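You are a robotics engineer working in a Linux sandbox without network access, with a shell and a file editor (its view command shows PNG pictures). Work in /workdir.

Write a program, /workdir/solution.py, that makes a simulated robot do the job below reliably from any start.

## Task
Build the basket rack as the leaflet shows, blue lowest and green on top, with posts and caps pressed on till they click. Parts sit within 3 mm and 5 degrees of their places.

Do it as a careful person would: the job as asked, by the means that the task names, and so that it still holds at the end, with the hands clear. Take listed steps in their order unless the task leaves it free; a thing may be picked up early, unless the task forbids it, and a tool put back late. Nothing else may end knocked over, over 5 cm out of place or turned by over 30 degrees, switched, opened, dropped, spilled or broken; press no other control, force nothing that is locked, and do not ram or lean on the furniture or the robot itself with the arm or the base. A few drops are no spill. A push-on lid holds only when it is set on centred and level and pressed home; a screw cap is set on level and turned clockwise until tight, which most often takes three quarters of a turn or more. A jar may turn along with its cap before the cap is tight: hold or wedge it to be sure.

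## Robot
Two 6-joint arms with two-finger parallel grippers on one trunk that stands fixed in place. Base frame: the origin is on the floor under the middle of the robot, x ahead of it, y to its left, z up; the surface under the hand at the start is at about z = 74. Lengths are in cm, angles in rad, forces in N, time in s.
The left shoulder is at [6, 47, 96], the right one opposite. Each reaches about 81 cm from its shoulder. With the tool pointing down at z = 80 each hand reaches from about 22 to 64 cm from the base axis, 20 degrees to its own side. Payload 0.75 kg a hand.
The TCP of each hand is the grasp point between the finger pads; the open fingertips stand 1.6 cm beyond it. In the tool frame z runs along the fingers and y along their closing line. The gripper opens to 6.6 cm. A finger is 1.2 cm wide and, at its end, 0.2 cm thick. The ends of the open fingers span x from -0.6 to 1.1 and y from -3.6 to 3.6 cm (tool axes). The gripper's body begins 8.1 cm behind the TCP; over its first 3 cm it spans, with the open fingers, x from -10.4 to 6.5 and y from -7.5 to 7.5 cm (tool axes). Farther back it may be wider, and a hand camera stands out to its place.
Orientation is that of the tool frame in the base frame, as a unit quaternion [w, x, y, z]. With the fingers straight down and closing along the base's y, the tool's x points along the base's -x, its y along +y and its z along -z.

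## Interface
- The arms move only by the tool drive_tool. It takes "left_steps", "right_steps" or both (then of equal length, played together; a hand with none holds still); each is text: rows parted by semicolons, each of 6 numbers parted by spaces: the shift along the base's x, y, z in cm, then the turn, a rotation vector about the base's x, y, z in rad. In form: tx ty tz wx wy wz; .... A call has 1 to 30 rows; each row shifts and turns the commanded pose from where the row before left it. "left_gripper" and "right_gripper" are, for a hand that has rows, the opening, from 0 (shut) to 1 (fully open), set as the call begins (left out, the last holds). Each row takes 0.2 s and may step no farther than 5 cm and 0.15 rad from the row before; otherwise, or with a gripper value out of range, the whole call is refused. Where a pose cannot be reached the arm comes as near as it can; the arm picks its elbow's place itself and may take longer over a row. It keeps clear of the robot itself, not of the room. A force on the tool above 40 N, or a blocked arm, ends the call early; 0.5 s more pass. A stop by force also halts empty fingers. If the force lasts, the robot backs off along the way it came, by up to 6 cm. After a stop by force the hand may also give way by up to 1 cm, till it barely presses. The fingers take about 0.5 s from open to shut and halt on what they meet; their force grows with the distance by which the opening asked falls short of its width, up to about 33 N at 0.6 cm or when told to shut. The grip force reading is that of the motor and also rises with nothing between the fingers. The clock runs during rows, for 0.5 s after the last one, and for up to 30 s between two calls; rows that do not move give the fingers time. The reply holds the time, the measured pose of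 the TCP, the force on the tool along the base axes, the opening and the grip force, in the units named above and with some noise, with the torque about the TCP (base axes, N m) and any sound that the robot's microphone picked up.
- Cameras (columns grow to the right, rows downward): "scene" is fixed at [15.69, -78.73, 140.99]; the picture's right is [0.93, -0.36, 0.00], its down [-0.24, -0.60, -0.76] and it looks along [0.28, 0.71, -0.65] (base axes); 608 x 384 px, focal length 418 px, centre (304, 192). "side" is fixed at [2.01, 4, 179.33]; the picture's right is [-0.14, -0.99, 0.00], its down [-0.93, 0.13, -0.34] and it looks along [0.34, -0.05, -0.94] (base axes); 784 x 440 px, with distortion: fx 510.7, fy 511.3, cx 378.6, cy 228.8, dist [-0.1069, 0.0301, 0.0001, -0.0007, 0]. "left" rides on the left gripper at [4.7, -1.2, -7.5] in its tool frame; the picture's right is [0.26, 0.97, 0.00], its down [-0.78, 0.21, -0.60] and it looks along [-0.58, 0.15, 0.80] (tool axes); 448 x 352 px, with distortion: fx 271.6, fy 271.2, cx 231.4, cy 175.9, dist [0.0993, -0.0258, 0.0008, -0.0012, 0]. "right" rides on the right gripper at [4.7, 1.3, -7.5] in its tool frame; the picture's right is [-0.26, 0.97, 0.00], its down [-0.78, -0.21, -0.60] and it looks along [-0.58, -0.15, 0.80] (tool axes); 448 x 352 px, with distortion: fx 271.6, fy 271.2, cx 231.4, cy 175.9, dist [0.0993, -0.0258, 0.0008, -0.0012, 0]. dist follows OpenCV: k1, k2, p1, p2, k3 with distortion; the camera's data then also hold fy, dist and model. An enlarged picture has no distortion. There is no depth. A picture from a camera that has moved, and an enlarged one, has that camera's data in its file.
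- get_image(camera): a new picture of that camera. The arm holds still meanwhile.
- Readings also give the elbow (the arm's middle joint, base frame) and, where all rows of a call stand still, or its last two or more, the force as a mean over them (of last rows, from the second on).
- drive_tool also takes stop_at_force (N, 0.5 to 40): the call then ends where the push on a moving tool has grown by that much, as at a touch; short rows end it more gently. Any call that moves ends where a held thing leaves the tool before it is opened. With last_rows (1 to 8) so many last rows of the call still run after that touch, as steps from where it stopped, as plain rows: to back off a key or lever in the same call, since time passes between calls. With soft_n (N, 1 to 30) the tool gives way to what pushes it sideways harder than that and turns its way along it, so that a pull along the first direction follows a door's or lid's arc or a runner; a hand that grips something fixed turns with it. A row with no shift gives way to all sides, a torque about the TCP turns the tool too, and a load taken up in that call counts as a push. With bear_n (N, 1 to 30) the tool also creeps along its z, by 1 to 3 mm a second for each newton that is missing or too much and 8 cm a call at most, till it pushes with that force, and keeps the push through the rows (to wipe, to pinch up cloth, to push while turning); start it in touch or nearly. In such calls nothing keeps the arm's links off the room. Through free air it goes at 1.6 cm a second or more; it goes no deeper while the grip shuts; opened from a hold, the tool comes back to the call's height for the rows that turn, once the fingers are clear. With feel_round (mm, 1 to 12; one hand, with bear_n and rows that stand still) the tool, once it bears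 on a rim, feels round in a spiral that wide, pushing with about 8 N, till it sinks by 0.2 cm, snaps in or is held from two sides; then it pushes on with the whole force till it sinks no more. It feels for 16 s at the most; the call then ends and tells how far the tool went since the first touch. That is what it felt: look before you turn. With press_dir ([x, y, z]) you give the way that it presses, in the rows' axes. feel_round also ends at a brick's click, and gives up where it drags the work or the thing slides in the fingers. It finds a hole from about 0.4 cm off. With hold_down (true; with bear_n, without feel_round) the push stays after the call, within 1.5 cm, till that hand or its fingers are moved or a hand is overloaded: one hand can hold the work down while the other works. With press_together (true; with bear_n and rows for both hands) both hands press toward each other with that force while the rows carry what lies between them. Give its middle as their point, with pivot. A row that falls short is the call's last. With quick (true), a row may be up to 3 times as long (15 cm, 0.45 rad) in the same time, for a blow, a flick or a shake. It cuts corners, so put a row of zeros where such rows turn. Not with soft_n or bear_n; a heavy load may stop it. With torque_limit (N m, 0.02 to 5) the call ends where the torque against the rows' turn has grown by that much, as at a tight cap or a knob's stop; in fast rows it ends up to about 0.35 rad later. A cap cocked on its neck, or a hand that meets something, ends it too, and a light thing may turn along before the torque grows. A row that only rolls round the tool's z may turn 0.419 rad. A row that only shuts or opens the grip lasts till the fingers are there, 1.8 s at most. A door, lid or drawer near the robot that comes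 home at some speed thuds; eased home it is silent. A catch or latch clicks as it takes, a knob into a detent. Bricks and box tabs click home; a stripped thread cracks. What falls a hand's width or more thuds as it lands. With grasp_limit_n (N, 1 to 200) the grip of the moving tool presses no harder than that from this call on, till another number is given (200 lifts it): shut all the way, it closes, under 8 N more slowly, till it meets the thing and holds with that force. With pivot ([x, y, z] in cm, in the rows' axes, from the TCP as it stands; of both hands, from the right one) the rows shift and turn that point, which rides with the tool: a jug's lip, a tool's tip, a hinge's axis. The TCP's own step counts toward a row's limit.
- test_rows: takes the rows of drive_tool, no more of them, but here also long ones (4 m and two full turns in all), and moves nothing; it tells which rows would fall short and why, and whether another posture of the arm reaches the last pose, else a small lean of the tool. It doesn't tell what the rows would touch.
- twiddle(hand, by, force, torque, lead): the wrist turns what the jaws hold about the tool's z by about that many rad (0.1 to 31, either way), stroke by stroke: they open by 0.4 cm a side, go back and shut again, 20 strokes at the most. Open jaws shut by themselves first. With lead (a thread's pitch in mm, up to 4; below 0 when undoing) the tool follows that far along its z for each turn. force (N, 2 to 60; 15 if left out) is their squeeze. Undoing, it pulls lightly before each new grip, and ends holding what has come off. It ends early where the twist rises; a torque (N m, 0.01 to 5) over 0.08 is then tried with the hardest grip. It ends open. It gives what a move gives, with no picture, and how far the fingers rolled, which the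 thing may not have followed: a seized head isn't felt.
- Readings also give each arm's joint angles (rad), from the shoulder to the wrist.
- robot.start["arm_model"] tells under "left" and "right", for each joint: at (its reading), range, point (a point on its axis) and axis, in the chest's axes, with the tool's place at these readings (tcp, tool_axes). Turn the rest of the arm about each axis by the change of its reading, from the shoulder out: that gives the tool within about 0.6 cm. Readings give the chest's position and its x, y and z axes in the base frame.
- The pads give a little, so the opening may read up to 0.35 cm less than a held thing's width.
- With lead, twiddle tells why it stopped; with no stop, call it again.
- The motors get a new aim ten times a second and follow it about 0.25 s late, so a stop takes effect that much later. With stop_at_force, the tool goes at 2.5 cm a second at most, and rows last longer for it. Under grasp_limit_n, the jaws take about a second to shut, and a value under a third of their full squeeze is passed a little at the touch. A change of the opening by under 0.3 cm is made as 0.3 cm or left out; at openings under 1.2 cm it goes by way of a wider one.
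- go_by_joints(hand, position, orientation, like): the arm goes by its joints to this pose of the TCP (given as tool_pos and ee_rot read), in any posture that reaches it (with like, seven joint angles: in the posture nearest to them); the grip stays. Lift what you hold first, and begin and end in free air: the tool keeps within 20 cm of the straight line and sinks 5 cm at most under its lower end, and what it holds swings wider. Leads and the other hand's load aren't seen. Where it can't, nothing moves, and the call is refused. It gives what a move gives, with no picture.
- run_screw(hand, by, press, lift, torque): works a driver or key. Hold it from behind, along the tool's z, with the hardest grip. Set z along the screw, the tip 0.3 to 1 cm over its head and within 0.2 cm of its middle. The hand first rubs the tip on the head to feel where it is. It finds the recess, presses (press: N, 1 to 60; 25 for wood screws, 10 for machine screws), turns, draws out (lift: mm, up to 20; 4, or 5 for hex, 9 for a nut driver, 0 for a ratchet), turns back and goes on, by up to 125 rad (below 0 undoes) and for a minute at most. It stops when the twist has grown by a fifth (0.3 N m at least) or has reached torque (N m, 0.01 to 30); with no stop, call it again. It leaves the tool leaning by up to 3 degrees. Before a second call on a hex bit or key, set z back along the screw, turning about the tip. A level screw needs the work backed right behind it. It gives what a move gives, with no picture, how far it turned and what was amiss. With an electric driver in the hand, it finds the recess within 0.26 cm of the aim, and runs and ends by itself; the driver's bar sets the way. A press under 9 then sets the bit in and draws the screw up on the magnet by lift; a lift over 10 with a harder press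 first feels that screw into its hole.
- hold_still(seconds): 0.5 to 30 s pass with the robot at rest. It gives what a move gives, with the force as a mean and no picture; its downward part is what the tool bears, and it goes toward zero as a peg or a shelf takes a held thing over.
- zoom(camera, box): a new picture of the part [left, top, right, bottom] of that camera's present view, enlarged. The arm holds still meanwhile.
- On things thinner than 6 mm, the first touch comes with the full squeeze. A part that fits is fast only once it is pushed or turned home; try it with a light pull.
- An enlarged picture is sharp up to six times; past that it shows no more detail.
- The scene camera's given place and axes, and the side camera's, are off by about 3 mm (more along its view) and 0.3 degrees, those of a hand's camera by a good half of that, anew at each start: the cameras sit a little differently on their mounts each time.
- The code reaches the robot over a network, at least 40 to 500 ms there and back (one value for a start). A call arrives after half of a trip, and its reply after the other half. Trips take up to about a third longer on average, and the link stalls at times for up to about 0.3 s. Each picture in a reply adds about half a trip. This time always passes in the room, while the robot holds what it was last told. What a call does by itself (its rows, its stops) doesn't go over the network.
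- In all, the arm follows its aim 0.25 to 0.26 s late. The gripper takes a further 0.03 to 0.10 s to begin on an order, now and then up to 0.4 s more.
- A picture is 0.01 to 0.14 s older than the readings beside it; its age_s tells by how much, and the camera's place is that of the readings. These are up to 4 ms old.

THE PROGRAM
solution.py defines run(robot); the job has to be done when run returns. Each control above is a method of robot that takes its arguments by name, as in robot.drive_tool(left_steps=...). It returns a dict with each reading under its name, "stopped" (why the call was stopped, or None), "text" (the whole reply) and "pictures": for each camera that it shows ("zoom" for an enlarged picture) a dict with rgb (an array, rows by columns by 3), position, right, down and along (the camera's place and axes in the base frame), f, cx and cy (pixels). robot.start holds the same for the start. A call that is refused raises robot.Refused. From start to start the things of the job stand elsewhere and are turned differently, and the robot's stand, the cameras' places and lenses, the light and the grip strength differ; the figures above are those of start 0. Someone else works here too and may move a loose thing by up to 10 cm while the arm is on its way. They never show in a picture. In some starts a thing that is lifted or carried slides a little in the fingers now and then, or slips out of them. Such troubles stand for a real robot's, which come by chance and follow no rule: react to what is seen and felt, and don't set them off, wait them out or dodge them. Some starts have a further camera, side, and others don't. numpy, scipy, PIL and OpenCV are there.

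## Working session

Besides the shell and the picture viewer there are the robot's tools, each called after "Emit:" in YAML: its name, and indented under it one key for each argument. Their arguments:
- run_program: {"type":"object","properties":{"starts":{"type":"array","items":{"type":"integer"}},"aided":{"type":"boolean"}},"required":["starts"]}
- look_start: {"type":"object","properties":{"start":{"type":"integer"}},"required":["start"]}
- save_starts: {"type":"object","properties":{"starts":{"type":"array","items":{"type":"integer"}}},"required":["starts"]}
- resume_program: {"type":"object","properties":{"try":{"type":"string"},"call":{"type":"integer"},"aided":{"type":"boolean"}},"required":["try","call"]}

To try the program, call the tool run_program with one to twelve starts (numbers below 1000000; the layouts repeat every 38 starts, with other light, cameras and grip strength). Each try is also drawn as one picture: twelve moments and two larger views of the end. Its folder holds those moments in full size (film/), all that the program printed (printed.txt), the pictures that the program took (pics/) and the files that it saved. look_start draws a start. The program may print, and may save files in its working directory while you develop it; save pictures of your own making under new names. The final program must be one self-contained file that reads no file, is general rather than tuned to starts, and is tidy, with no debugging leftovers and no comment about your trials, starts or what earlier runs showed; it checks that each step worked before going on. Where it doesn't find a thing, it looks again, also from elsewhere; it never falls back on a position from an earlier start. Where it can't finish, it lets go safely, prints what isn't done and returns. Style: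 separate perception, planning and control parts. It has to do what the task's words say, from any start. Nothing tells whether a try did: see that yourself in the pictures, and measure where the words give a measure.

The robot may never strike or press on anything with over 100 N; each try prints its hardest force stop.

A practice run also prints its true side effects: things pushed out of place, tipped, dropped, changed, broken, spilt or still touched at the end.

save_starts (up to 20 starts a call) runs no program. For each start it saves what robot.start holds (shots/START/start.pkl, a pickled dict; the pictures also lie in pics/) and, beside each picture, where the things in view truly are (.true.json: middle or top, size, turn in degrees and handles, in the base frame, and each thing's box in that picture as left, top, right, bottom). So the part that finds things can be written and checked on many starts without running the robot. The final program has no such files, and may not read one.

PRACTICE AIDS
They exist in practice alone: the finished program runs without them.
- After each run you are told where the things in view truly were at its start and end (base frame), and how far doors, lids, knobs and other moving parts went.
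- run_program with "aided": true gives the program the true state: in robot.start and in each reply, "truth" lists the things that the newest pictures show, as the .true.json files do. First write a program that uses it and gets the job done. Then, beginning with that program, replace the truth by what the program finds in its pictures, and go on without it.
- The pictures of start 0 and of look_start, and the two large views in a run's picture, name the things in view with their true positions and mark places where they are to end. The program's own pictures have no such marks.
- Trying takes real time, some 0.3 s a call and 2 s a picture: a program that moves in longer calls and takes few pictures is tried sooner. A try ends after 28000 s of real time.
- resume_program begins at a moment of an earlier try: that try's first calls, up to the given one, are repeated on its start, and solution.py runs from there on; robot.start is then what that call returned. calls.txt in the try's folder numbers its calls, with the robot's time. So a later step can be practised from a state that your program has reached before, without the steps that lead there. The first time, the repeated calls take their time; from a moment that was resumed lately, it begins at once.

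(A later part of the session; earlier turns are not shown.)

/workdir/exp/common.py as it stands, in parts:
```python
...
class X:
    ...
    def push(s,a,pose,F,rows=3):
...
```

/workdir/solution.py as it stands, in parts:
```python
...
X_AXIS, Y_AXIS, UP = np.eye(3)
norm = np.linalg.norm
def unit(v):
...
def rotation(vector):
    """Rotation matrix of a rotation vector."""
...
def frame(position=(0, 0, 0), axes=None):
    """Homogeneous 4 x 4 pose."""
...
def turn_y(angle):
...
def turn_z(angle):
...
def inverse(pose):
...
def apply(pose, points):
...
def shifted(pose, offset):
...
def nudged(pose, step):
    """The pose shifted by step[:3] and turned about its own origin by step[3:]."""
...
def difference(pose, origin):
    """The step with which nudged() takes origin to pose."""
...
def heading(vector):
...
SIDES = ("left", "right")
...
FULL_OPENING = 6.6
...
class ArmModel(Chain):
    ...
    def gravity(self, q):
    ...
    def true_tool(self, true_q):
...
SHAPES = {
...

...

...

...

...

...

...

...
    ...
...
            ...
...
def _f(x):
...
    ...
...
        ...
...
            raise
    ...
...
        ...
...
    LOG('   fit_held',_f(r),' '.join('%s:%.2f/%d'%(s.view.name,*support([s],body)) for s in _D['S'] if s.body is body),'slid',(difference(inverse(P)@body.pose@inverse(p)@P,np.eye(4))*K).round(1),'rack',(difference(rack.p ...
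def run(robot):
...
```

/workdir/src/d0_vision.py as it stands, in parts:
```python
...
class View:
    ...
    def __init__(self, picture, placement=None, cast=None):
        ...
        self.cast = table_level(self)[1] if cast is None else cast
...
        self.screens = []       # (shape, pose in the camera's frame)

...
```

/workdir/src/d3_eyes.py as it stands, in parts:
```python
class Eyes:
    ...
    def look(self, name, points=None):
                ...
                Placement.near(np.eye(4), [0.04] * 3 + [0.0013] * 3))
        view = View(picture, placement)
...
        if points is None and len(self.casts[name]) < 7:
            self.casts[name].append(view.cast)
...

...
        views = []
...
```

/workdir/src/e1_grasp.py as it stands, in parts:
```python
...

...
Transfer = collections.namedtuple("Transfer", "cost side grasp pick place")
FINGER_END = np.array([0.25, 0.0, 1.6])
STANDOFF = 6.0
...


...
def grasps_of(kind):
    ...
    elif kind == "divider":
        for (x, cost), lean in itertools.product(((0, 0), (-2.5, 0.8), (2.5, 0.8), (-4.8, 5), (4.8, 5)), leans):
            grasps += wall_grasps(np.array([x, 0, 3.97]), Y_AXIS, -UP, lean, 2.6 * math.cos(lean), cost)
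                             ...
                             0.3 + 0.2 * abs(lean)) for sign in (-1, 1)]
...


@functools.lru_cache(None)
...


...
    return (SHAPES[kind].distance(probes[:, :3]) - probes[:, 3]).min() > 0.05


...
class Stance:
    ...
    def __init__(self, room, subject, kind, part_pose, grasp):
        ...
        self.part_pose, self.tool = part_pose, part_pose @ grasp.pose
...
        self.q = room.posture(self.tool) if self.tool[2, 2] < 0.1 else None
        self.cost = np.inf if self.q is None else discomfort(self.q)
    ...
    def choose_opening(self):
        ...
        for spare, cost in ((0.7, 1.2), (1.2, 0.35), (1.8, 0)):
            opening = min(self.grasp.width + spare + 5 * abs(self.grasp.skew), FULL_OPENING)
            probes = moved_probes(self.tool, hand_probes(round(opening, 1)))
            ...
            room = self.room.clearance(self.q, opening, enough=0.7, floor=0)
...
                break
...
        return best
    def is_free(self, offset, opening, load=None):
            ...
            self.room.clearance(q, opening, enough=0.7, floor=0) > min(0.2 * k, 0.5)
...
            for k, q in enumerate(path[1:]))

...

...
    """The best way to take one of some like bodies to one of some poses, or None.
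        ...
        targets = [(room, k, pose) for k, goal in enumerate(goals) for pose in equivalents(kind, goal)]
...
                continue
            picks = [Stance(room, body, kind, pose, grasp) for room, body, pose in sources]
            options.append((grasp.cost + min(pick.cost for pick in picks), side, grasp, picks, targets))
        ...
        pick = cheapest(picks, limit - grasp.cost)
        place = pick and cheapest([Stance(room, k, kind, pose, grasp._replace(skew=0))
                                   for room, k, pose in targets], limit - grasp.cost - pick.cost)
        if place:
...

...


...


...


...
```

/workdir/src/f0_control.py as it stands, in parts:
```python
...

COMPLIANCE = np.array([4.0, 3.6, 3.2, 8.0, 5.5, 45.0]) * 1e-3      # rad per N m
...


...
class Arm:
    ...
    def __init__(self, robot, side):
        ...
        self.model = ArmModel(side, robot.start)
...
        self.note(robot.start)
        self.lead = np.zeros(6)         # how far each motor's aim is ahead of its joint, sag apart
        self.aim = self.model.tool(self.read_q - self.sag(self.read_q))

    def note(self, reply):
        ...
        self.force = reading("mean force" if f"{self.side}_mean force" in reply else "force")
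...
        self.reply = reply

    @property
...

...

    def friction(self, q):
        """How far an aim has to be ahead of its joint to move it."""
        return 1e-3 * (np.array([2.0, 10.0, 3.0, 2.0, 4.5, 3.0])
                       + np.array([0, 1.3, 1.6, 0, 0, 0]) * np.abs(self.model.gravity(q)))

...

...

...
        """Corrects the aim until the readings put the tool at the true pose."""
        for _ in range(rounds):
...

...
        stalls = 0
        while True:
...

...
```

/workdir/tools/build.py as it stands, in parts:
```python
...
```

```bash
cd /workdir; python - <<'E'
p='/workdir/src/f0_control.py'; s=open(p).read()
a=s.index("    def settle(self")
s=s[:a]+'''    def nudge(self, pose, push=0.0):
        """One correction toward a true pose close by, bearing down with so many newtons."""
        jacobian = self.model.jacobian(self.q) * ERROR_WEIGHTS[:, None]
        error = difference(pose, self.tool) * ERROR_WEIGHTS
        travel = np.linalg.solve(jacobian, error)
        friction = self.friction(self.read_q)
        moving = np.abs(travel) > np.where(travel * self.lead < 0, LEAST_REVERSAL, 7e-4)
        travel = np.linalg.lstsq(jacobian * moving, error, rcond=None)[0]
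        way = np.sign(travel) * moving
        lead = np.where(moving, way * np.maximum(way * self.lead, 0.95 * friction), self.lead)
        start = self.read_q - self.sag(self.read_q) + self.lead
        self.push = push
        end = (self.read_q - self.sag(self.read_q) + travel
               + np.clip(lead, -friction - 0.005, friction + 0.005))
        aims = self.rows_between(start, end, 0.25)
        self.send(aims + aims[-1:] * 2)

    def settle(self, pose, tolerance=0.1, rounds=4):
        """Corrects the aim until the readings put the tool at the true pose."""
        for _ in range(rounds):
            if norm(difference(pose, self.tool) * ERROR_WEIGHTS) > tolerance:
                self.nudge(pose)

    def lower(self, pose, step):
        """Comes down to a pose in steps, till it is there or meets something; gives the height left."""
        stalls = 0
        while True:
            height = self.tool[2, 3] - pose[2, 3]
            if height < 0.12 or stalls == 2:
                return height
            self.nudge(shifted(pose, max(height - step, 0) * UP))
            gained = height - self.tool[2, 3] + pose[2, 3]
            stalls = stalls + 1 if gained < 0.3 * min(step, height) else 0

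    def press(self, forces):
        """Bears down harder and harder till a click is heard, then eases off; tells if it was."""
        pose, clicks = self.tool, self.clicks
        for force in forces:
            pose[2, 3] = self.tool[2, 3] - 0.1
            self.nudge(pose, force)
            if self.clicks > clicks:
                break
        pose[2, 3] = self.tool[2, 3]
        self.nudge(pose)
        return self.clicks > clicks

    def grip(self, opening):
        self.send([self.aim], opening)
'''
s=s.replace('''# rad per N m
''','''# rad per N m
LEAST_REVERSAL = np.array([0.8, 5.0, 1.5, 2.0, 2.0, 3.0]) * 1e-3   # not worth turning a joint back for
ERROR_WEIGHTS = np.array([1, 1, 0.5, 6, 6, 6])
''')
s=s.replace('''    def sag(self, q, push=(0, 0, 0)):
        """How far the joints give under the arm's weight while the tool exerts a force."""
        return COMPLIANCE * (self.model.gravity(q) - np.divide(push, 100) @ self.model.jacobian(q)[:3])''','''    def sag(self, q):
        """How far the joints give under the arm's weight and the tool's downward push."""
        return COMPLIANCE * (self.model.gravity(q) + self.push / 100 * self.model.jacobian(q)[2])''')
s=s.replace('''(np.array([2.0, 10.0, 3.0, 1.5, 3.0, 3.0])
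                       + np.array([0, 1.3, 0.5, 0, 0, 0])''','''(np.array([2.0, 10.0, 3.0, 2.0, 4.5, 3.0])
                       + np.array([0, 1.3, 1.6, 0, 0, 0])''')
s=s.replace('''        self.note(robot.start)
        self.asked_opening = self.opening
''','''        self.push, self.clicks = 0.0, 0
        self.note(robot.start)
''')
s=s.replace("            self.asked_opening = opening\n","")
s=s.replace('''        self.reply = reply
''','''        self.clicks += sum(line.count("snap") + line.count("click")
                           for line in reply["text"].splitlines() if line.startswith("heard"))
        self.reply = reply
''')
open(p,'w').write(s)

p='/workdir/src/e1_grasp.py'; s=open(p).read()
s=s.replace('''Grasp = collections.namedtuple("Grasp", "pose width cost")      # pose: of the tool in the part's frame
''','''# The pose is the tool's in the part's frame; with a skew, the shutting fingers turn the part by so much.
Grasp = collections.namedtuple("Grasp", "pose width cost skew", defaults=[0.0])
''')
s=s.replace("((0, 0), (-2.5, 0.8), (2.5, 0.8)), leans):","((0, 0), (-2.5, 0.8), (2.5, 0.8), (-4.8, 5), (4.8, 5)), leans):")
s=s.replace('''    return [grasp for grasp in grasps if fits_part(kind, grasp, grasp.width + 0.7)]


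def fits_part(kind, grasp, opening):
    """Whether the open hand stays clear of the part that it is about to take."""
    probes = moved_probes(grasp.pose, hand_probes(round(opening, 1)))
    return (SHAPES[kind].distance(probes[:, :3]) - probes[:, 3]).min() > 0.05
''','''    return [grasp for grasp in grasps if fits_part(kind, grasp.pose, grasp.width + 0.7)]


@functools.lru_cache(None)
def far_grasps_of(kind):
    """Skewed grasps for a long part that lies across the arm's way at the end of its reach."""
    return [grasp._replace(skew=skew, cost=grasp.cost + 3 + 4 * abs(skew))
            for grasp in grasps_of(kind) if kind in ("post", "divider") and 0.4 < abs(grasp.pose[2, 2]) < 0.8
            for skew in (-0.3, 0.3, -0.55, 0.55)]


def fits_part(kind, tool, opening):
    """Whether the open hand, placed in a part's frame, stays clear of that part."""
    probes = moved_probes(tool, hand_probes(round(opening, 1)))
    return (SHAPES[kind].distance(probes[:, :3]) - probes[:, 3]).min() > 0.05
''')
s=s.replace('''        self.q = room.posture(self.tool) if''','''        if grasp.skew:
            pivot = frame(apply(self.tool, FINGER_END - UP))
            self.tool = pivot @ turn_z(grasp.skew) @ inverse(pivot) @ self.tool
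        self.q = room.posture(self.tool) if''')
s=s.replace("min(self.grasp.width + spare, FULL_OPENING)","min(self.grasp.width + spare + 5 * abs(self.grasp.skew), FULL_OPENING)")
s=s.replace('''            if room < 0 or spare > 1 and not fits_part(self.kind, self.grasp, opening):
                break
            if cost + 2 * (0.7 - room) < best:
                best, self.opening = cost + 2 * (0.7 - room), opening''','''            if room < 0:
                break
            cost += 2 * (0.7 - room)
            if cost < best and fits_part(self.kind, inverse(self.part_pose) @ self.tool, opening):
                best, self.opening = cost, opening''')
s=s.replace('''            and (load is None or self.room.clearance(q, opening, load, 0.1, floor=0) > -0.1)
''','''            and (load is None or self.room.gap(moved_probes(self.room.model.true_tool(q), load), 0) > -0.1)
''')
s=s.replace('''def plan_transfer(rooms, bodies, goals, limit=12.0):''','''def plan_transfer(rooms, bodies, goals, limit, grasps=None):''')
s=s.replace("for grasp in grasps_of(kind):\n            picks","for grasp in grasps or grasps_of(kind):\n            if grasp.cost >= limit:\n                continue\n            picks")
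s=s.replace('''cheapest([Stance(room, k, kind, pose, grasp) for room, k, pose in targets],
                                  limit''','''cheapest([Stance(room, k, kind, pose, grasp._replace(skew=0))
                                   for room, k, pose in targets], limit''')
s+='''

def can_pick(rooms, body, limit):
    stances = [Stance(room, body, body.kind, pose, grasp) for side in SIDES for room in [rooms(side, body)]
               for grasp in grasps_of(body.kind) if grasp.cost < 2
               for pose in equivalents(body.kind, body.pose)]
    return cheapest(stances, limit) is not None


def footprint_gap(pose, body):
    """How far a body is from the footprint of a basket at a pose, seen from above."""
    points = apply(inverse(pose) @ body.pose, part_probes(body.kind)[:, :3])
    return norm(np.maximum(np.abs(points[:, :2]) - (10.5, 7.5), 0), axis=1).min()


def choose_site(region, bodies):
    """A pose for the blue basket where both arms can build on it, with little to clear away."""
    def cost(site):
        x, y, turn = site
        pose = frame((x, y, TABLE)) @ turn_z(QUARTER + turn)
        gaps = np.array([footprint_gap(pose, body) for body in bodies])
        effort = np.array([3.0 if body.kind == "basket" else 1.0 for body in bodies])
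        overhang = region.corners[:, 0].min() - apply(pose, SHAPES["basket"].corners)[:, 0].min()
        return (effort @ (gaps < SITE_MARGIN) + 0.25 * (gaps < 5).sum() + 3 * max(overhang, 0)
                + ((x - 36) / 5.5) ** 2 + (y / 5) ** 2 + (turn / 0.5) ** 2)
    x, y, turn = min(itertools.product(np.arange(32, 44, 1.5), np.arange(-6, 6.1, 1.5),
                                       np.linspace(-0.36, 0.36, 5)), key=cost)
    return frame((x, y, TABLE)) @ turn_z(QUARTER + turn)


def free_spots(region, site, body, others, shoulders):
    """Places on the table where a body can be set aside, the handiest first and some way apart."""
    spots = np.array(list(itertools.product(np.arange(24, 58, 1.5), np.arange(-58, 54, 1.5), [TABLE + 0.3])))
    radius = norm(apply(RESTS[body.kind][0][0], body.shape.vertices)[:, :2], axis=1).max()
    room = np.min([other.shape.distance(apply(inverse(other.pose), spots)) for other in others], 0) - radius
    aloof = norm(np.maximum(np.abs(apply(inverse(site), spots)[:, :2]) - (10.5, 7.5), 0), axis=1) - radius
    reach = np.min([norm(spots[:, :2] - shoulder[:2], axis=1) for shoulder in shoulders], 0)
    cost = (0.5 * np.maximum(4 - room, 0) + 0.2 * np.maximum(11 - aloof, 0) + 0.06 * np.abs(reach - 42)
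            + 0.02 * norm(spots - body.middle, axis=1) + 0.15 * np.maximum(32 - spots[:, 0], 0))
    cost[(room < 1.2) | (aloof < 3) | (region.depth(spots) < radius)] = np.inf
    while cost.min() < np.inf:
        spot = spots[cost.argmin()]
        yield frame((*spot[:2], TABLE))
        cost[norm(spots - spot, axis=1) < 7] = np.inf


def vantage(room, start, target, distance, worth):
    """A route to a posture from which the hand's camera sees a point, or None.

    worth(eye) tells what a camera at that place is worth, about 0 to 5.
    """
    to_tool = frame(axes=rotation((-0.25, 0, 0))) @ inverse(room.model.mount)
    options = []
    for azimuth, elevation in itertools.product(np.arange(12) * math.pi / 6, (0.35, 0.7, 1.05, 1.35)):
        sight = frame(target) @ turn_z(azimuth) @ turn_y(QUARTER + elevation) @ frame((0, 0, -distance))
        postures = [room.posture(sight @ turn_z(roll) @ to_tool) for roll in np.arange(8) * math.pi / 4]
        postures = [q for q in postures if q is not None]
        if postures:
            value = worth(sight[:3, 3])
            options += [(0.35 * norm(q - start) + 0.3 * discomfort(q) - value, q) for q in postures]
    free = (q for _, q in sorted(options, key=lambda option: option[0])
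            if room.clearance(q, FULL_OPENING, enough=4.0) > 3.5)
    routes = (room.route(start, q, FULL_OPENING) for q in itertools.islice(free, 4))
    return next(filter(None, routes), None)
'''
s=s.replace("STANDOFF = 6.0\n","STANDOFF = 6.0\nSITE_MARGIN = 1.5\n")
open(p,'w').write(s)

p='/workdir/src/d3_eyes.py'; s=open(p).read()
s+='''
    def look_at(self, bodies, scene, names, focus=None):
        """Views of the bodies by those of the named cameras that can see them."""
        views = []
        for name in names:
            points = [apply(s.body.pose, s.points[s.outline])
                      for s in expected_edges(self.blank(name), bodies, scene)]
            points = np.vstack([np.zeros((0, 3)), *points])
            if focus is not None:
                points = points[norm(points - focus, axis=1) < 15]
            if len(points) >= 5:
                views.append(self.look(name, np.vstack([points + step for step in (1.5, -1.5)])).frozen())
        return views
'''
s=s.replace("        view = View(picture, placement)\n","        view = View(picture, placement)\n        view.name = name\n")
open(p,'w').write(s)
p='/workdir/src/d0_vision.py'; s=open(p).read()
s=s.replace("        self.screens = []  ","        self.name = None\n        self.screens = []  ")
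open(p,'w').write(s)
E
cat > src/d4_track.py <<'E'


# =============================================================================
# Perception: keeping track of the parts
# =============================================================================

class Rack:
    """The parts built so far, each with its seat in the blue basket's frame."""

    def __init__(self, pose):
        self.pose, self.seats = pose, {}

    def add(self, body, seat):
        self.seats[body] = seat
        self.move(self.pose)

    def move(self, pose):
        self.pose = pose
        for body, seat in self.seats.items():
            body.set_pose(pose @ seat)

    def top_tier(self):
        """The highest basket and what stands or hangs on it."""
        bodies = list(self.seats)
        return bodies[max((k for k, body in enumerate(bodies) if body.kind == "basket"), default=0):]

    def loosen(self):
        """Lets the whole rack be fitted anew; gives its placement."""
        level = frame((*self.pose[:2, 3], TABLE)) @ turn_z(heading(self.pose[:3, 0]))
        placement = Placement.near(level, (0.5, 0.5, 0.08, 0, 0, 0.05))
        for body, seat in self.seats.items():
            body.placement = placement.then(Placement.fixed(seat))
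        return placement


def slackened(views, firm=None):
    """The views, each but that of the firm camera free to be off by a little."""
    views = [view.frozen() for view in views]
    for view in views:
        if view.name != firm:
            view.placement = Placement.near(view.pose, [0.1] * 3 + [0.001] * 3)
    return views


def fit_held(views, arm, body, rack, scene):
    """Fits a held part and the top of the rack together; gives the support for each."""
    pads = arm.tool @ frame(FINGER_END - 0.8 * UP)
    expected, rack_pose, tier = inverse(pads) @ body.pose, rack.pose, rack.top_tier()
    slides = [(0, 0, 0), (0, 0.7, 0), (0, 0, 0.2), (0, 0, -0.2), (0.7, 0, 0), (-0.7, 0, 0), (0, -0.7, 0),
              (0, 0, 0.45), (0, 0, -0.45)]
    fits = []
    for across, along, swivel in slides:
        start = pads @ frame((across, 0, along)) @ turn_y(swivel) @ expected
        body.placement = Placement.near(start, (0.25, 0.1, 0.25, 0.012, 0.06, 0.012), pads)
        rack.move(rack_pose)
        placement = rack.loosen()
        sightings = adjust(slackened(views, arm.side), [body, *tier], scene, (12, 6, 3, 2))
        fits.append((agreement([s for s in sightings if s.body is body]) - 0.01 * len(fits), body.pose,
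                     placement.pose(), support(sightings, body)[0],
                     support(sightings, tier[0])[0] if tier else 1.0))
        if fits[-1][3] > 0.8:
            break
    _, pose, rack_pose, *shares = max(fits, key=lambda fit: fit[0])
    body.set_pose(pose)
    rack.move(rack_pose)
    return shares
E
cat > src/g0_task.py <<'E'


# =============================================================================
# The job
# =============================================================================

# Postures of the right arm that show the table and bring out its errors; mirrored for the left.
SURVEY_POSTURES = np.array([
    [0.39, 0.08, 1.97, 0.99, 0.38, 1.37], [-0.19, -0.40, 2.14, 0.71, 1.14, 1.57],
    [0.55, 0.22, 1.65, -0.03, 1.94, -0.04], [0.95, -0.03, 1.90, -0.05, 1.24, -0.86],
    [0.17, 0.06, 1.68, -0.46, 1.31, -1.66], [0.82, 0.55, 1.06, -0.59, 1.38, -1.29],
    [0.90, 0.49, 1.36, -0.92, 1.56, -1.77], [1.54, 0.05, 2.20, -1.20, 0.93, -1.60]])
# Height above its seat at which a part first meets the rack.
ENTRY = {"post": PEG_LENGTH, "cap": PEG_LENGTH, "basket": PEG_LENGTH, "divider": 4.2, "cup": 1.45}
CLICK_FORCES = (10, 17, 23, 28, 33)


class Builder:
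    def __init__(self, robot):
        self.arms = {side: Arm(robot, side) for side in SIDES}
        self.eyes = Eyes(robot, self.arms)
        self.loose, self.region, self.rack = [], None, None
        self.holder = self.held = self.hold = None

    # ---- What is where

    @property
    def scene(self):
        return [*self.loose, *self.rack.seats]

    def parts(self, kind, colour):
        return [body for body in self.loose if (body.kind, body.colour) == (kind, colour)]

    def other(self, arm):
        return next(other for other in self.arms.values() if other is not arm)

    def room(self, side, without=None, extra=(), other_parked=True):
        arm = self.arms[side]
        other = self.other(arm)
        solids = [(body.shape, body.pose) for body in (*self.scene, *extra) if body is not without]
        q = PARKED if other_parked else other.q
        solids += [*arm_solids(other.model, q), (finger_shape(other.opening), other.model.true_tool(q))]
        return Room(arm.model, solids, self.region)

    def room_now(self, arm, without=None):
        return self.room(arm.side, self.held if arm is self.holder else without, other_parked=False)

    def survey(self):
        for arm in self.arms.values():
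            arm.reset_aim()
            arm.follow([np.r_[arm.q[0], PARKED[1:5], arm.q[5]], PARKED], rest=1)
        survey = Survey()
        for name in self.eyes.fixed:
            survey.add(self.eyes.look(name), trusted=True)
        for side, arm in self.arms.items():
            for q in SURVEY_POSTURES:
                arm.follow([q * arm.model.signs], rest=1)
                survey.add(self.eyes.look(side))
            arm.follow([PARKED])
        survey.review()
        self.loose = survey.bodies
        for body in self.loose:
            body.set_pose(body.pose)
        self.region = Region(self.loose)
        self.rack = Rack(choose_site(self.region, [body for body in self.loose if body.colour != "blue"]))

    def check_on(self, arm, body):
        """Fits a loose body anew as the arm sees it; a setback if it isn't there."""
        before = body.pose
        views = self.eyes.look_at([body], self.scene, [arm.side, *self.eyes.fixed])
        body.placement = lying_freely(body, 0.5)
        share, _ = support(adjust(slackened(views, arm.side), [body], self.scene, (12, 6, 3, 2)), body)
        body.set_pose(body.pose if share > 0.55 else before)
        if share <= 0.55:
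            raise Setback(f"the {body.kind} isn't where it was")

    def measure_held(self, focus):
        arm, body = self.holder, self.held
        body.set_pose(arm.tool @ self.hold)
        views = self.eyes.look_at([body, *self.rack.top_tier()], self.scene, self.eyes.lenses, focus)
        body.set_pose(arm.tool @ self.hold)
        part_share, rack_share = fit_held(views, arm, body, self.rack, self.scene)
        if rack_share < 0.4:
            raise Setback("the rack isn't where it was")
        if part_share < 0.4:
            raise Setback(f"the {body.kind} doesn't show in the fingers")
        self.hold = inverse(arm.tool) @ body.pose

    # ---- Moves

    def travel(self, arm, q, opening=None, without=None):
        load = moved_probes(self.hold, part_probes(self.held.kind)) if arm is self.holder else None
        room = self.room_now(arm, without)
        route = None if q is None else room.route(arm.q, q, opening or arm.opening, load)
        if route is None:
            raise Setback(f"the {arm.side} arm has no clear way")
        arm.follow(route, rest=1, opening=opening)

    def slide(self, arm, pose, pace=0.5):
        q, path = arm.q, []
        way = difference(pose, arm.tool)
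        count = math.ceil(norm(way[:3]) / 2.2 + 1e-3)
        for k in range(count):
            q = arm.model.true_joints(nudged(arm.tool, way * (k + 1) / count), q)
            if q is None:
                raise Setback(f"the {arm.side} arm doesn't reach")
            path.append(q)
        arm.follow(path, pace, rest=1)

    def park(self, arm):
        if np.abs(arm.q - PARKED).max() > 0.1:
            self.travel(arm, PARKED)

    def watch(self, arm, target, distance, worth):
        """Turns an arm's camera on a point; tells whether it could."""
        route = vantage(self.room_now(arm), arm.q, target, distance, worth)
        if route:
            arm.follow(route, rest=1, opening=FULL_OPENING)
        return bool(route)

    def pick(self, transfer):
        arm, stance, grasp = self.arms[transfer.side], transfer.pick, transfer.grasp
        body = stance.subject
        self.park(self.other(arm))
        self.travel(arm, stance.room.posture(shifted(stance.tool, stance.way)), stance.opening)
        planned = body.pose
        self.check_on(arm, body)
        motion = body.pose @ inverse(planned)
        if body.kind == "cap" or body.pose[2, 2] > 0.9 and body.kind == "post":
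            motion = frame(body.pose[:3, 3] - planned[:3, 3])
        tool = motion @ stance.tool
        self.slide(arm, shifted(tool, 0.25 * UP))
        arm.nudge(tool)
        arm.settle(tool, 0.14, 2)
        arm.grip(0.0)
        if not max(grasp.width - 0.4, 0.1) < arm.opening < grasp.width + 0.1 + 2 * abs(grasp.skew):
            raise Setback(f"the fingers shut to {arm.opening:.2f} cm on the {body.kind}")
        self.holder, self.held = arm, body
        self.hold = inverse(arm.tool) @ tool @ inverse(grasp.pose)
        self.slide(arm, shifted(tool, stance.lift))

    def let_go(self, stance):
        arm = self.holder
        arm.grip(stance.opening)
        self.holder = self.held = None
        self.slide(arm, shifted(arm.tool, stance.way))

    def set_down(self, stance):
        arm, body = self.holder, self.held
        self.travel(arm, stance.room.posture(shifted(stance.tool, stance.lift)))
        self.slide(arm, shifted(stance.tool, 0.6 * UP))
        arm.lower(stance.tool, 0.6)
        body.set_pose(stance.part_pose)
        self.let_go(stance)
        self.check_on(arm, body)

    # ---- Seating a part

    def seated_tool(self, stance, seat):
        """The tool pose that puts the held part on its seat, nearest to the planned one."""
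        kind = self.held.kind
        pose = self.rack.pose @ seat
        if kind in ("post", "cap"):
            turn = inverse(pose) @ stance.tool @ self.hold
            pose = pose @ turn_z(math.atan2(turn[1, 0] - turn[0, 1], turn[0, 0] + turn[1, 1]))
        elif pose[:3, 0] @ stance.part_pose[:3, 0] < 0:
            pose = pose @ turn_z(math.pi)
        return pose @ inverse(self.hold)

    def align(self, stance, seat, offset, tolerance):
        """Brings the held part to an offset from its seat, by sight; gives the seated tool pose."""
        arm = self.holder
        for _ in range(4):
            self.measure_held((self.rack.pose @ seat)[:3, 3])
            tool = self.seated_tool(stance, seat)
            error = norm(difference(shifted(tool, offset), arm.tool) * ERROR_WEIGHTS)
            if error > 0.5:
                self.slide(arm, shifted(tool, offset + 0.2 * UP), 0.3)
            arm.settle(shifted(tool, offset), tolerance)
            if error < 2.5 * tolerance:
                break
        return tool

    def post_lookout(self, seat):
        """Has the idle arm watch the seat."""
        target = (self.rack.pose @ seat)[:3, 3] + 3 * UP
        self.held.set_pose(self.holder.tool @ self.hold)
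        blockers = self.room_now(self.other(self.holder))

        def worth(eye):
            line = np.column_stack([np.linspace(eye, target, 12)[:8], np.zeros(8)])
            return 0.5 * blockers.gap(line, 5.0) - 2 * abs(unit(eye - target)[2] - 0.6)
        self.watch(self.other(self.holder), target, 28.0, worth)

    def seat_held(self, stance, seat):
        arm, body = self.holder, self.held
        kind, entry = body.kind, ENTRY[body.kind]
        fine = kind in ("divider", "cup")
        aside = 0.6 * -stance.part_pose[:3, 1] if kind == "cup" else np.zeros(3)
        self.travel(arm, stance.room.posture(shifted(stance.tool, stance.lift)))
        if kind not in ("post", "cap"):
            self.post_lookout(seat)
        if not fine:
            self.slide(arm, shifted(stance.tool, (entry + 1.5) * UP))
        if kind == "cup":
            self.align(stance, seat, aside + (entry + 0.6) * UP, 0.2)
        for attempt in range(4):
            clicks = arm.clicks
            tool = self.align(stance, seat, (entry + 0.4) * UP, 0.06 if fine else 0.1)
            if arm.lower(shifted(tool, (entry - 0.7) * UP), 0.4 if fine else 0.6) < 0.3:
                if not fine:
                    break
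                self.measure_held((self.rack.pose @ seat)[:3, 3])
                tool = self.seated_tool(stance, seat)
                if norm(difference(tool, arm.tool) * (1, 1, 0, 6, 6, 6)) < 0.35:
                    break
            self.slide(arm, shifted(arm.tool, 1.5 * UP), 0.3)
        else:
            raise Setback(f"the {kind} doesn't go into its seat")
        arm.lower(tool, 0.8)
        if kind in ("post", "cap") and arm.clicks == clicks and not arm.press(CLICK_FORCES):
            raise Setback(f"the {kind} doesn't click")
        if kind in ("basket", "divider"):
            arm.press((6,))
        self.loose.remove(body)
        self.rack.add(body, seat)
        self.let_go(stance)

    # ---- Choosing what to do

    def set_aside(self, body, goals):
        """Moves a body to a free spot, if possible one from which it can go to one of the goals."""
        others = [other for other in self.scene if other is not body]
        shoulders = [arm.model.shoulder for arm in self.arms.values()]
        spots = list(itertools.islice(free_spots(self.region, self.rack.pose, body, others, shoulders), 12))
        rest, period = RESTS[body.kind][0]
        yaws = np.linspace(0, period, max(1, round(period / 0.7)), False)

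        def rooms_later(side, _):
            return self.room(side, body)

        for grasps in filter(None, (grasps_of(body.kind), far_grasps_of(body.kind))):
            poses = [spot @ turn_z(yaw) @ rest for spot in spots for yaw in yaws]
            fallback = plan_transfer(self.room, [body], poses, 16.0, grasps)
            if fallback is None:
                continue
            for spot in spots[:6]:
                poses = [pose for pose in (spot @ turn_z(yaw) @ rest for yaw in yaws)
                         if plan_transfer(rooms_later, [Body(body.kind, body.colour, pose)], goals, 2.2)]
                transfer = poses and plan_transfer(self.room, [body], poses, fallback.cost + 2, grasps)
                if transfer:
                    break
            transfer = transfer or fallback
            self.pick(transfer)
            self.set_down(transfer.place)
            return True
        return False

    def goals_of(self, body):
        return next(([self.rack.pose @ seat for seat in seats] for kind, colour, seats in STEPS
                     if (kind, colour) == (body.kind, body.colour)), [self.rack.pose])

    def fetch(self, bodies, goals):
        """Picks up one of the bodies in a grasp that suits one of the goals; gives the stance there."""
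        for _ in range(5):
            transfer = plan_transfer(self.room, bodies, goals, 4.5)
            if transfer is None and any(self.set_aside(body, goals) for body in bodies):
                continue
            transfer = transfer or plan_transfer(self.room, bodies, goals, 12.0)
            if transfer:
                self.pick(transfer)
                return transfer.place
            neighbours = sorted((body for body in self.loose if body not in bodies),
                                key=lambda body: norm(body.middle - bodies[0].middle) - body.shape.radius)
            if not any(self.set_aside(body, self.goals_of(body)) for body in neighbours[:4]):
                break
        raise Setback(f"no grasp on the {bodies[0].kind} is in reach")

    def make_room(self, height):
        """Sets aside what would be under the rack, or out of reach once it has a basket so high."""
        future = [Body("basket", "blue", self.rack.pose)]
        future += [Body(kind, colour, self.rack.pose @ seat) for kind, colour, seats in STEPS[:5]
                   for seat in seats if seat[2, 3] < height + TIER - 1]

        def rooms_later(side, body):
            return self.room(side, body, future)

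        def in_the_way(body):
            gap = footprint_gap(self.rack.pose, body)
            return body.colour != "blue" and (gap < SITE_MARGIN - 0.3 and height == 0 or (
                gap < 12 and body.kind != "basket" and not can_pick(rooms_later, body, 3.5)
                and can_pick(self.room, body, 3.5)))

        pending = list(filter(in_the_way, self.loose))
        while pending:
            moved = next((body for body in pending if self.set_aside(body, self.goals_of(body))), None)
            if moved is None:
                break
            pending.remove(moved)

    def set_base(self):
        self.make_room(0)
        blue = self.parts("basket", "blue")[0]
        self.set_down(self.fetch([blue], [self.rack.pose]))
        self.loose.remove(blue)
        self.rack.move(blue.pose)
        self.rack.add(blue, np.eye(4))

    def mount(self, kind, colour, seats):
        if kind == "basket":
            self.make_room(seats[0][2, 3])
        stance = self.fetch(self.parts(kind, colour), [self.rack.pose @ seat for seat in seats])
        self.seat_held(stance, seats[stance.subject])
        del seats[stance.subject]

    def build(self):
        self.survey()
        self.set_base()
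        for kind, colour, seats in STEPS:
            seats = list(seats)
            while seats:
                self.mount(kind, colour, seats)
        for arm in self.arms.values():
            self.park(arm)


def run(robot):
    Builder(robot).build()
E
cat > exp/debug.py <<'E'


# ---- development instrumentation
import pickle, time, traceback
np.set_printoptions(precision=2, suppress=True, linewidth=200)
_D=dict(n=0,t=0,f=open('trace.txt','w'),b=None,k=0,truth=None)
def LOG(*a): print('[%d %.0fs c%.0f]'%(_D['n'],_D['t'],time.process_time()),*a,file=_D['f'],flush=True)
class _Robot:
    def __init__(s,r): s.r=r; s.start=r.start; s.Refused=r.Refused
    def __getattr__(s,name):
        def call(**kw):
            _D['n']+=1; r=getattr(s.r,name)(**kw); _D['t']=r.get('time',_D['t'])
            if r.get('truth'): _D['truth']=r['truth']
            if name!='zoom':
                ex=[l for l in r['text'].split('\n') if not l.startswith(('left_','right_','left joints','right joints','time','chest','head'))]
                if ex or r['stopped']: LOG('  REPLY',r['stopped'],ex)
            return r
        return call
def _f(x):
    if isinstance(x,Body): return '%s(%.1f,%.1f,%.1f)'%(x.kind if x.kind!='basket' else x.colour,*x.middle)
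    if isinstance(x,Arm): return x.side
    if isinstance(x,Transfer): return 'T[%.1f %s w%.1f sk%.1f %s -> %s]'%(x.cost,x.side,x.grasp.width,x.grasp.skew,_f(x.pick),_f(x.place))
    if isinstance(x,Stance): return '<%s %.1f p%s z%s q%s o%s>'%(_f(x.subject),x.cost,x.tool[:3,3].round(),x.tool[:3,2].round(1),x.q.round(1),x.opening)
    if isinstance(x,np.ndarray): return str(x[:3,3].round(1)) if x.shape==(4,4) else str(x)
    if isinstance(x,(list,tuple)): return '['+' '.join(_f(v) for v in x[:4])+']'
    if isinstance(x,float): return '%.2f'%x
    return 'fn' if callable(x) else str(x)
def _wrap(cls,name,before=True,after=None):
    f=getattr(cls,name,None)
    if f is None: return
    def g(s,*a,**k):
        if before: LOG(name,*map(_f,a))
        try: r=f(s,*a,**k)
        except Setback as e:
            if not hasattr(e,'seen'): e.seen=1; LOG('SETBACK in',name,e)
            raise
        if after: LOG('  ',name,after(s,r,*a))
        return r
    setattr(cls,name,g)
for _n in ('pick','set_down','seat_held','set_aside','make_room','mount','recover','take_stock','press_corner'): _wrap(Builder,_n)
_wrap(Builder,'survey',False,lambda s,r:'%d %s site %s %.2f'%(len(s.loose),' '.join(map(_f,s.loose)),s.rack.pose[:2,3],heading(s.rack.pose[:3,0])))
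_wrap(Builder,'watch',False,lambda s,r,a,*_:'%s %s %s'%(r,a.side,a.tool[:3,3]))
_wrap(Builder,'check_on',False,lambda s,r,a,b:_f(b))
_wrap(Builder,'seated_tool',False,lambda s,r,*_:'err mm/mrad %s'%(difference(s.holder.tool,r)*[10,10,10,1e3,1e3,1e3]).round(1))
_wrap(Arm,'nudge',False,lambda s,r,p,F=0:'%s F%d %s'%((difference(s.tool,p)*[10,10,10,1e3,1e3,1e3]).round(1),F,s.force.round()))
_wrap(Arm,'lower',False,lambda s,r,*_:_f(r)); _wrap(Arm,'press',False,lambda s,r,*_:_f(r)); _wrap(Arm,'grip',False,lambda s,r,*_:_f(s.opening))
def _draw(S,tag):
    ims=[]
    for v in dict.fromkeys(g.view for g in S):
        im=v.rgb[...,::-1].copy()
        for g in S:
            if g.view is v:
                px,_=v.project(apply(g.body.pose,g.points)); ok=g.found&(np.abs(g.errors())<1.5)
                for p,o,l in zip(px,ok,g.outline): cv2.circle(im,tuple(int(v) for v in np.clip(p*16,-1e6,1e6)),12,((0,255,0) if l else (255,0,0)) if o else ((0,0,255) if l else (255,0,255)),-1,cv2.LINE_AA,4)
        ims.append(cv2.resize(im,(im.shape[1]*300//im.shape[0],300),interpolation=cv2.INTER_AREA))
    if ims: cv2.imwrite('fit%04d.jpg'%_D['n'],np.hstack(ims))
_adjust=adjust
def adjust(*a,**k):
    _D['S']=_adjust(*a,**k); return _D['S']
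_fit_held=fit_held
def fit_held(views,arm,body,rack,scene):
    p,rp=body.pose,rack.pose; r=_fit_held(views,arm,body,rack,scene); P=arm.tool@frame(FINGER_END-.8*UP); K=[10,10,10,1e3,1e3,1e3]
    LOG('   fit_held',_f(r),' '.join('%s:%.2f/%d'%(s.view.name,*support([s],body)) for s in _D['S'] if s.body is body),'slid',(difference(inverse(P)@body.pose@inverse(p)@P,np.eye(4))*K).round(1),'rack',(difference(rack.pose,rp)*K).round(1)[[0,1,2,5]]); _draw(_D['S'],'held'); return r
def run(robot):
    b=_D['b']=Builder(_Robot(robot))
    try: b.build(); LOG('DONE')
    except BaseException as e: LOG(traceback.format_exc()); print('FAILED',repr(e))
E
python tools/build.py exp/debug.py; wc -l solution.py
```

```text
2212 solution.py
```

Emit:
run_program:
  starts: [0]
  aided: true

```text
start 0: the program ran to its end; ended at 130 s after 76 calls; force stops 0; side effects: none; picture: runs/010_start0/film.png
truly, at the start (base frame, cm): rack basket middle [51.9, -7.0, 76.8], turned -87.0 degrees; rack basket middle [53.3, 21.3, 76.8], turned -87.0 degrees; rack basket middle [53.6, -30.4, 76.8], turned -180.0 degrees; basket divider middle [33.0, 8.3, 76.0], turned -176.0 degrees; hook-on cup middle [32.4, 22.0, 76.5], turned 4.0 degrees; hook-on cup middle [25.9, -25.5, 76.5], turned 12.0 degrees; rack post middle [37.3, 1.2, 75.0], turned -141.0 degrees; rack post middle [46.4, 38.3, 75.0], turned 58.0 degrees; rack post middle [28.6, -13.1, 75.0], turned 75.0 degrees; rack post middle [25.7, 32.7, 75.0], turned 153.0 degrees; rack post middle [31.5, -43.3, 75.0], turned -22.0 degrees; rack post middle [42.3, -42.6, 75.0], turned 163.0 degrees; rack post middle [36.7, -23.4, 75.0], turned -70.0 degrees; rack post middle [30.2, -34.5, 75.0], turned -123.0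 degrees; corner cap middle [38.8, 19.8, 75.2], turned 121.0 degrees; corner cap middle [37.2, -10.3, 75.2], turned 150.0 degrees
truly, at the end (base frame, cm): rack basket middle [36.5, 2.8, 79.5], turned -89.0 degrees; rack basket middle [53.3, 21.3, 76.8], turned -87.0 degrees; rack basket middle [53.6, -30.4, 76.8], turned -180.0 degrees; basket divider middle [33.1, 8.4, 76.0], turned -176.0 degrees; hook-on cup middle [32.4, 22.0, 76.5], turned 4.0 degrees; hook-on cup middle [25.9, -25.5, 76.5], turned 12.0 degrees; rack post middle [37.0, 30.5, 75.1], turned -150.0 degrees; rack post middle [46.4, 38.3, 75.0], turned 58.0 degrees; rack post middle [28.6, -13.1, 75.0], turned 75.0 degrees; rack post middle [25.7, 32.7, 75.0], turned 153.0 degrees; rack post middle [31.5, -43.3, 75.0], turned -22.0 degrees; rack post middle [42.3, -42.6, 75.0], turned 163.0 degrees; rack post middle [36.7, -23.4, 75.0], turned -70.0 degrees; rack post middle [30.2, -34.5, 75.0], turned -123.0 degrees; corner cap middle [38.8, 19.8, 75.2], turned 121.0 degrees; corner cap middle [37.2, -10.3, 75.2], turned 150.0 degrees
FAILED Setback("the basket isn't where it was")
```

```bash
cd /workdir; wc -l src/*.py exp/*.py; ls runs
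```

```text
   106 src/a0_head.py
    69 src/b0_kin.py
    61 src/b1_model.py
   158 src/c0_shapes.py
   112 src/c1_parts.py
   383 src/d0_vision.py
   145 src/d1_detect.py
    82 src/d2_survey.py
    65 src/d3_eyes.py
    66 src/d4_track.py
   164 src/e0_room.py
   256 src/e1_grasp.py
   150 src/f0_control.py
   328 src/g0_task.py
    68 exp/base.py
    86 exp/common.py
    67 exp/debug.py
     2 exp/e1.py
    25 exp/e2.py
    45 exp/e3.py
  2438 total
001_start0
003_start0
004_start0
004_start1
004_start13
004_start4
005_start0
006_start0
006_start38
007_start0
008_start0
009_start0
010_start0
```

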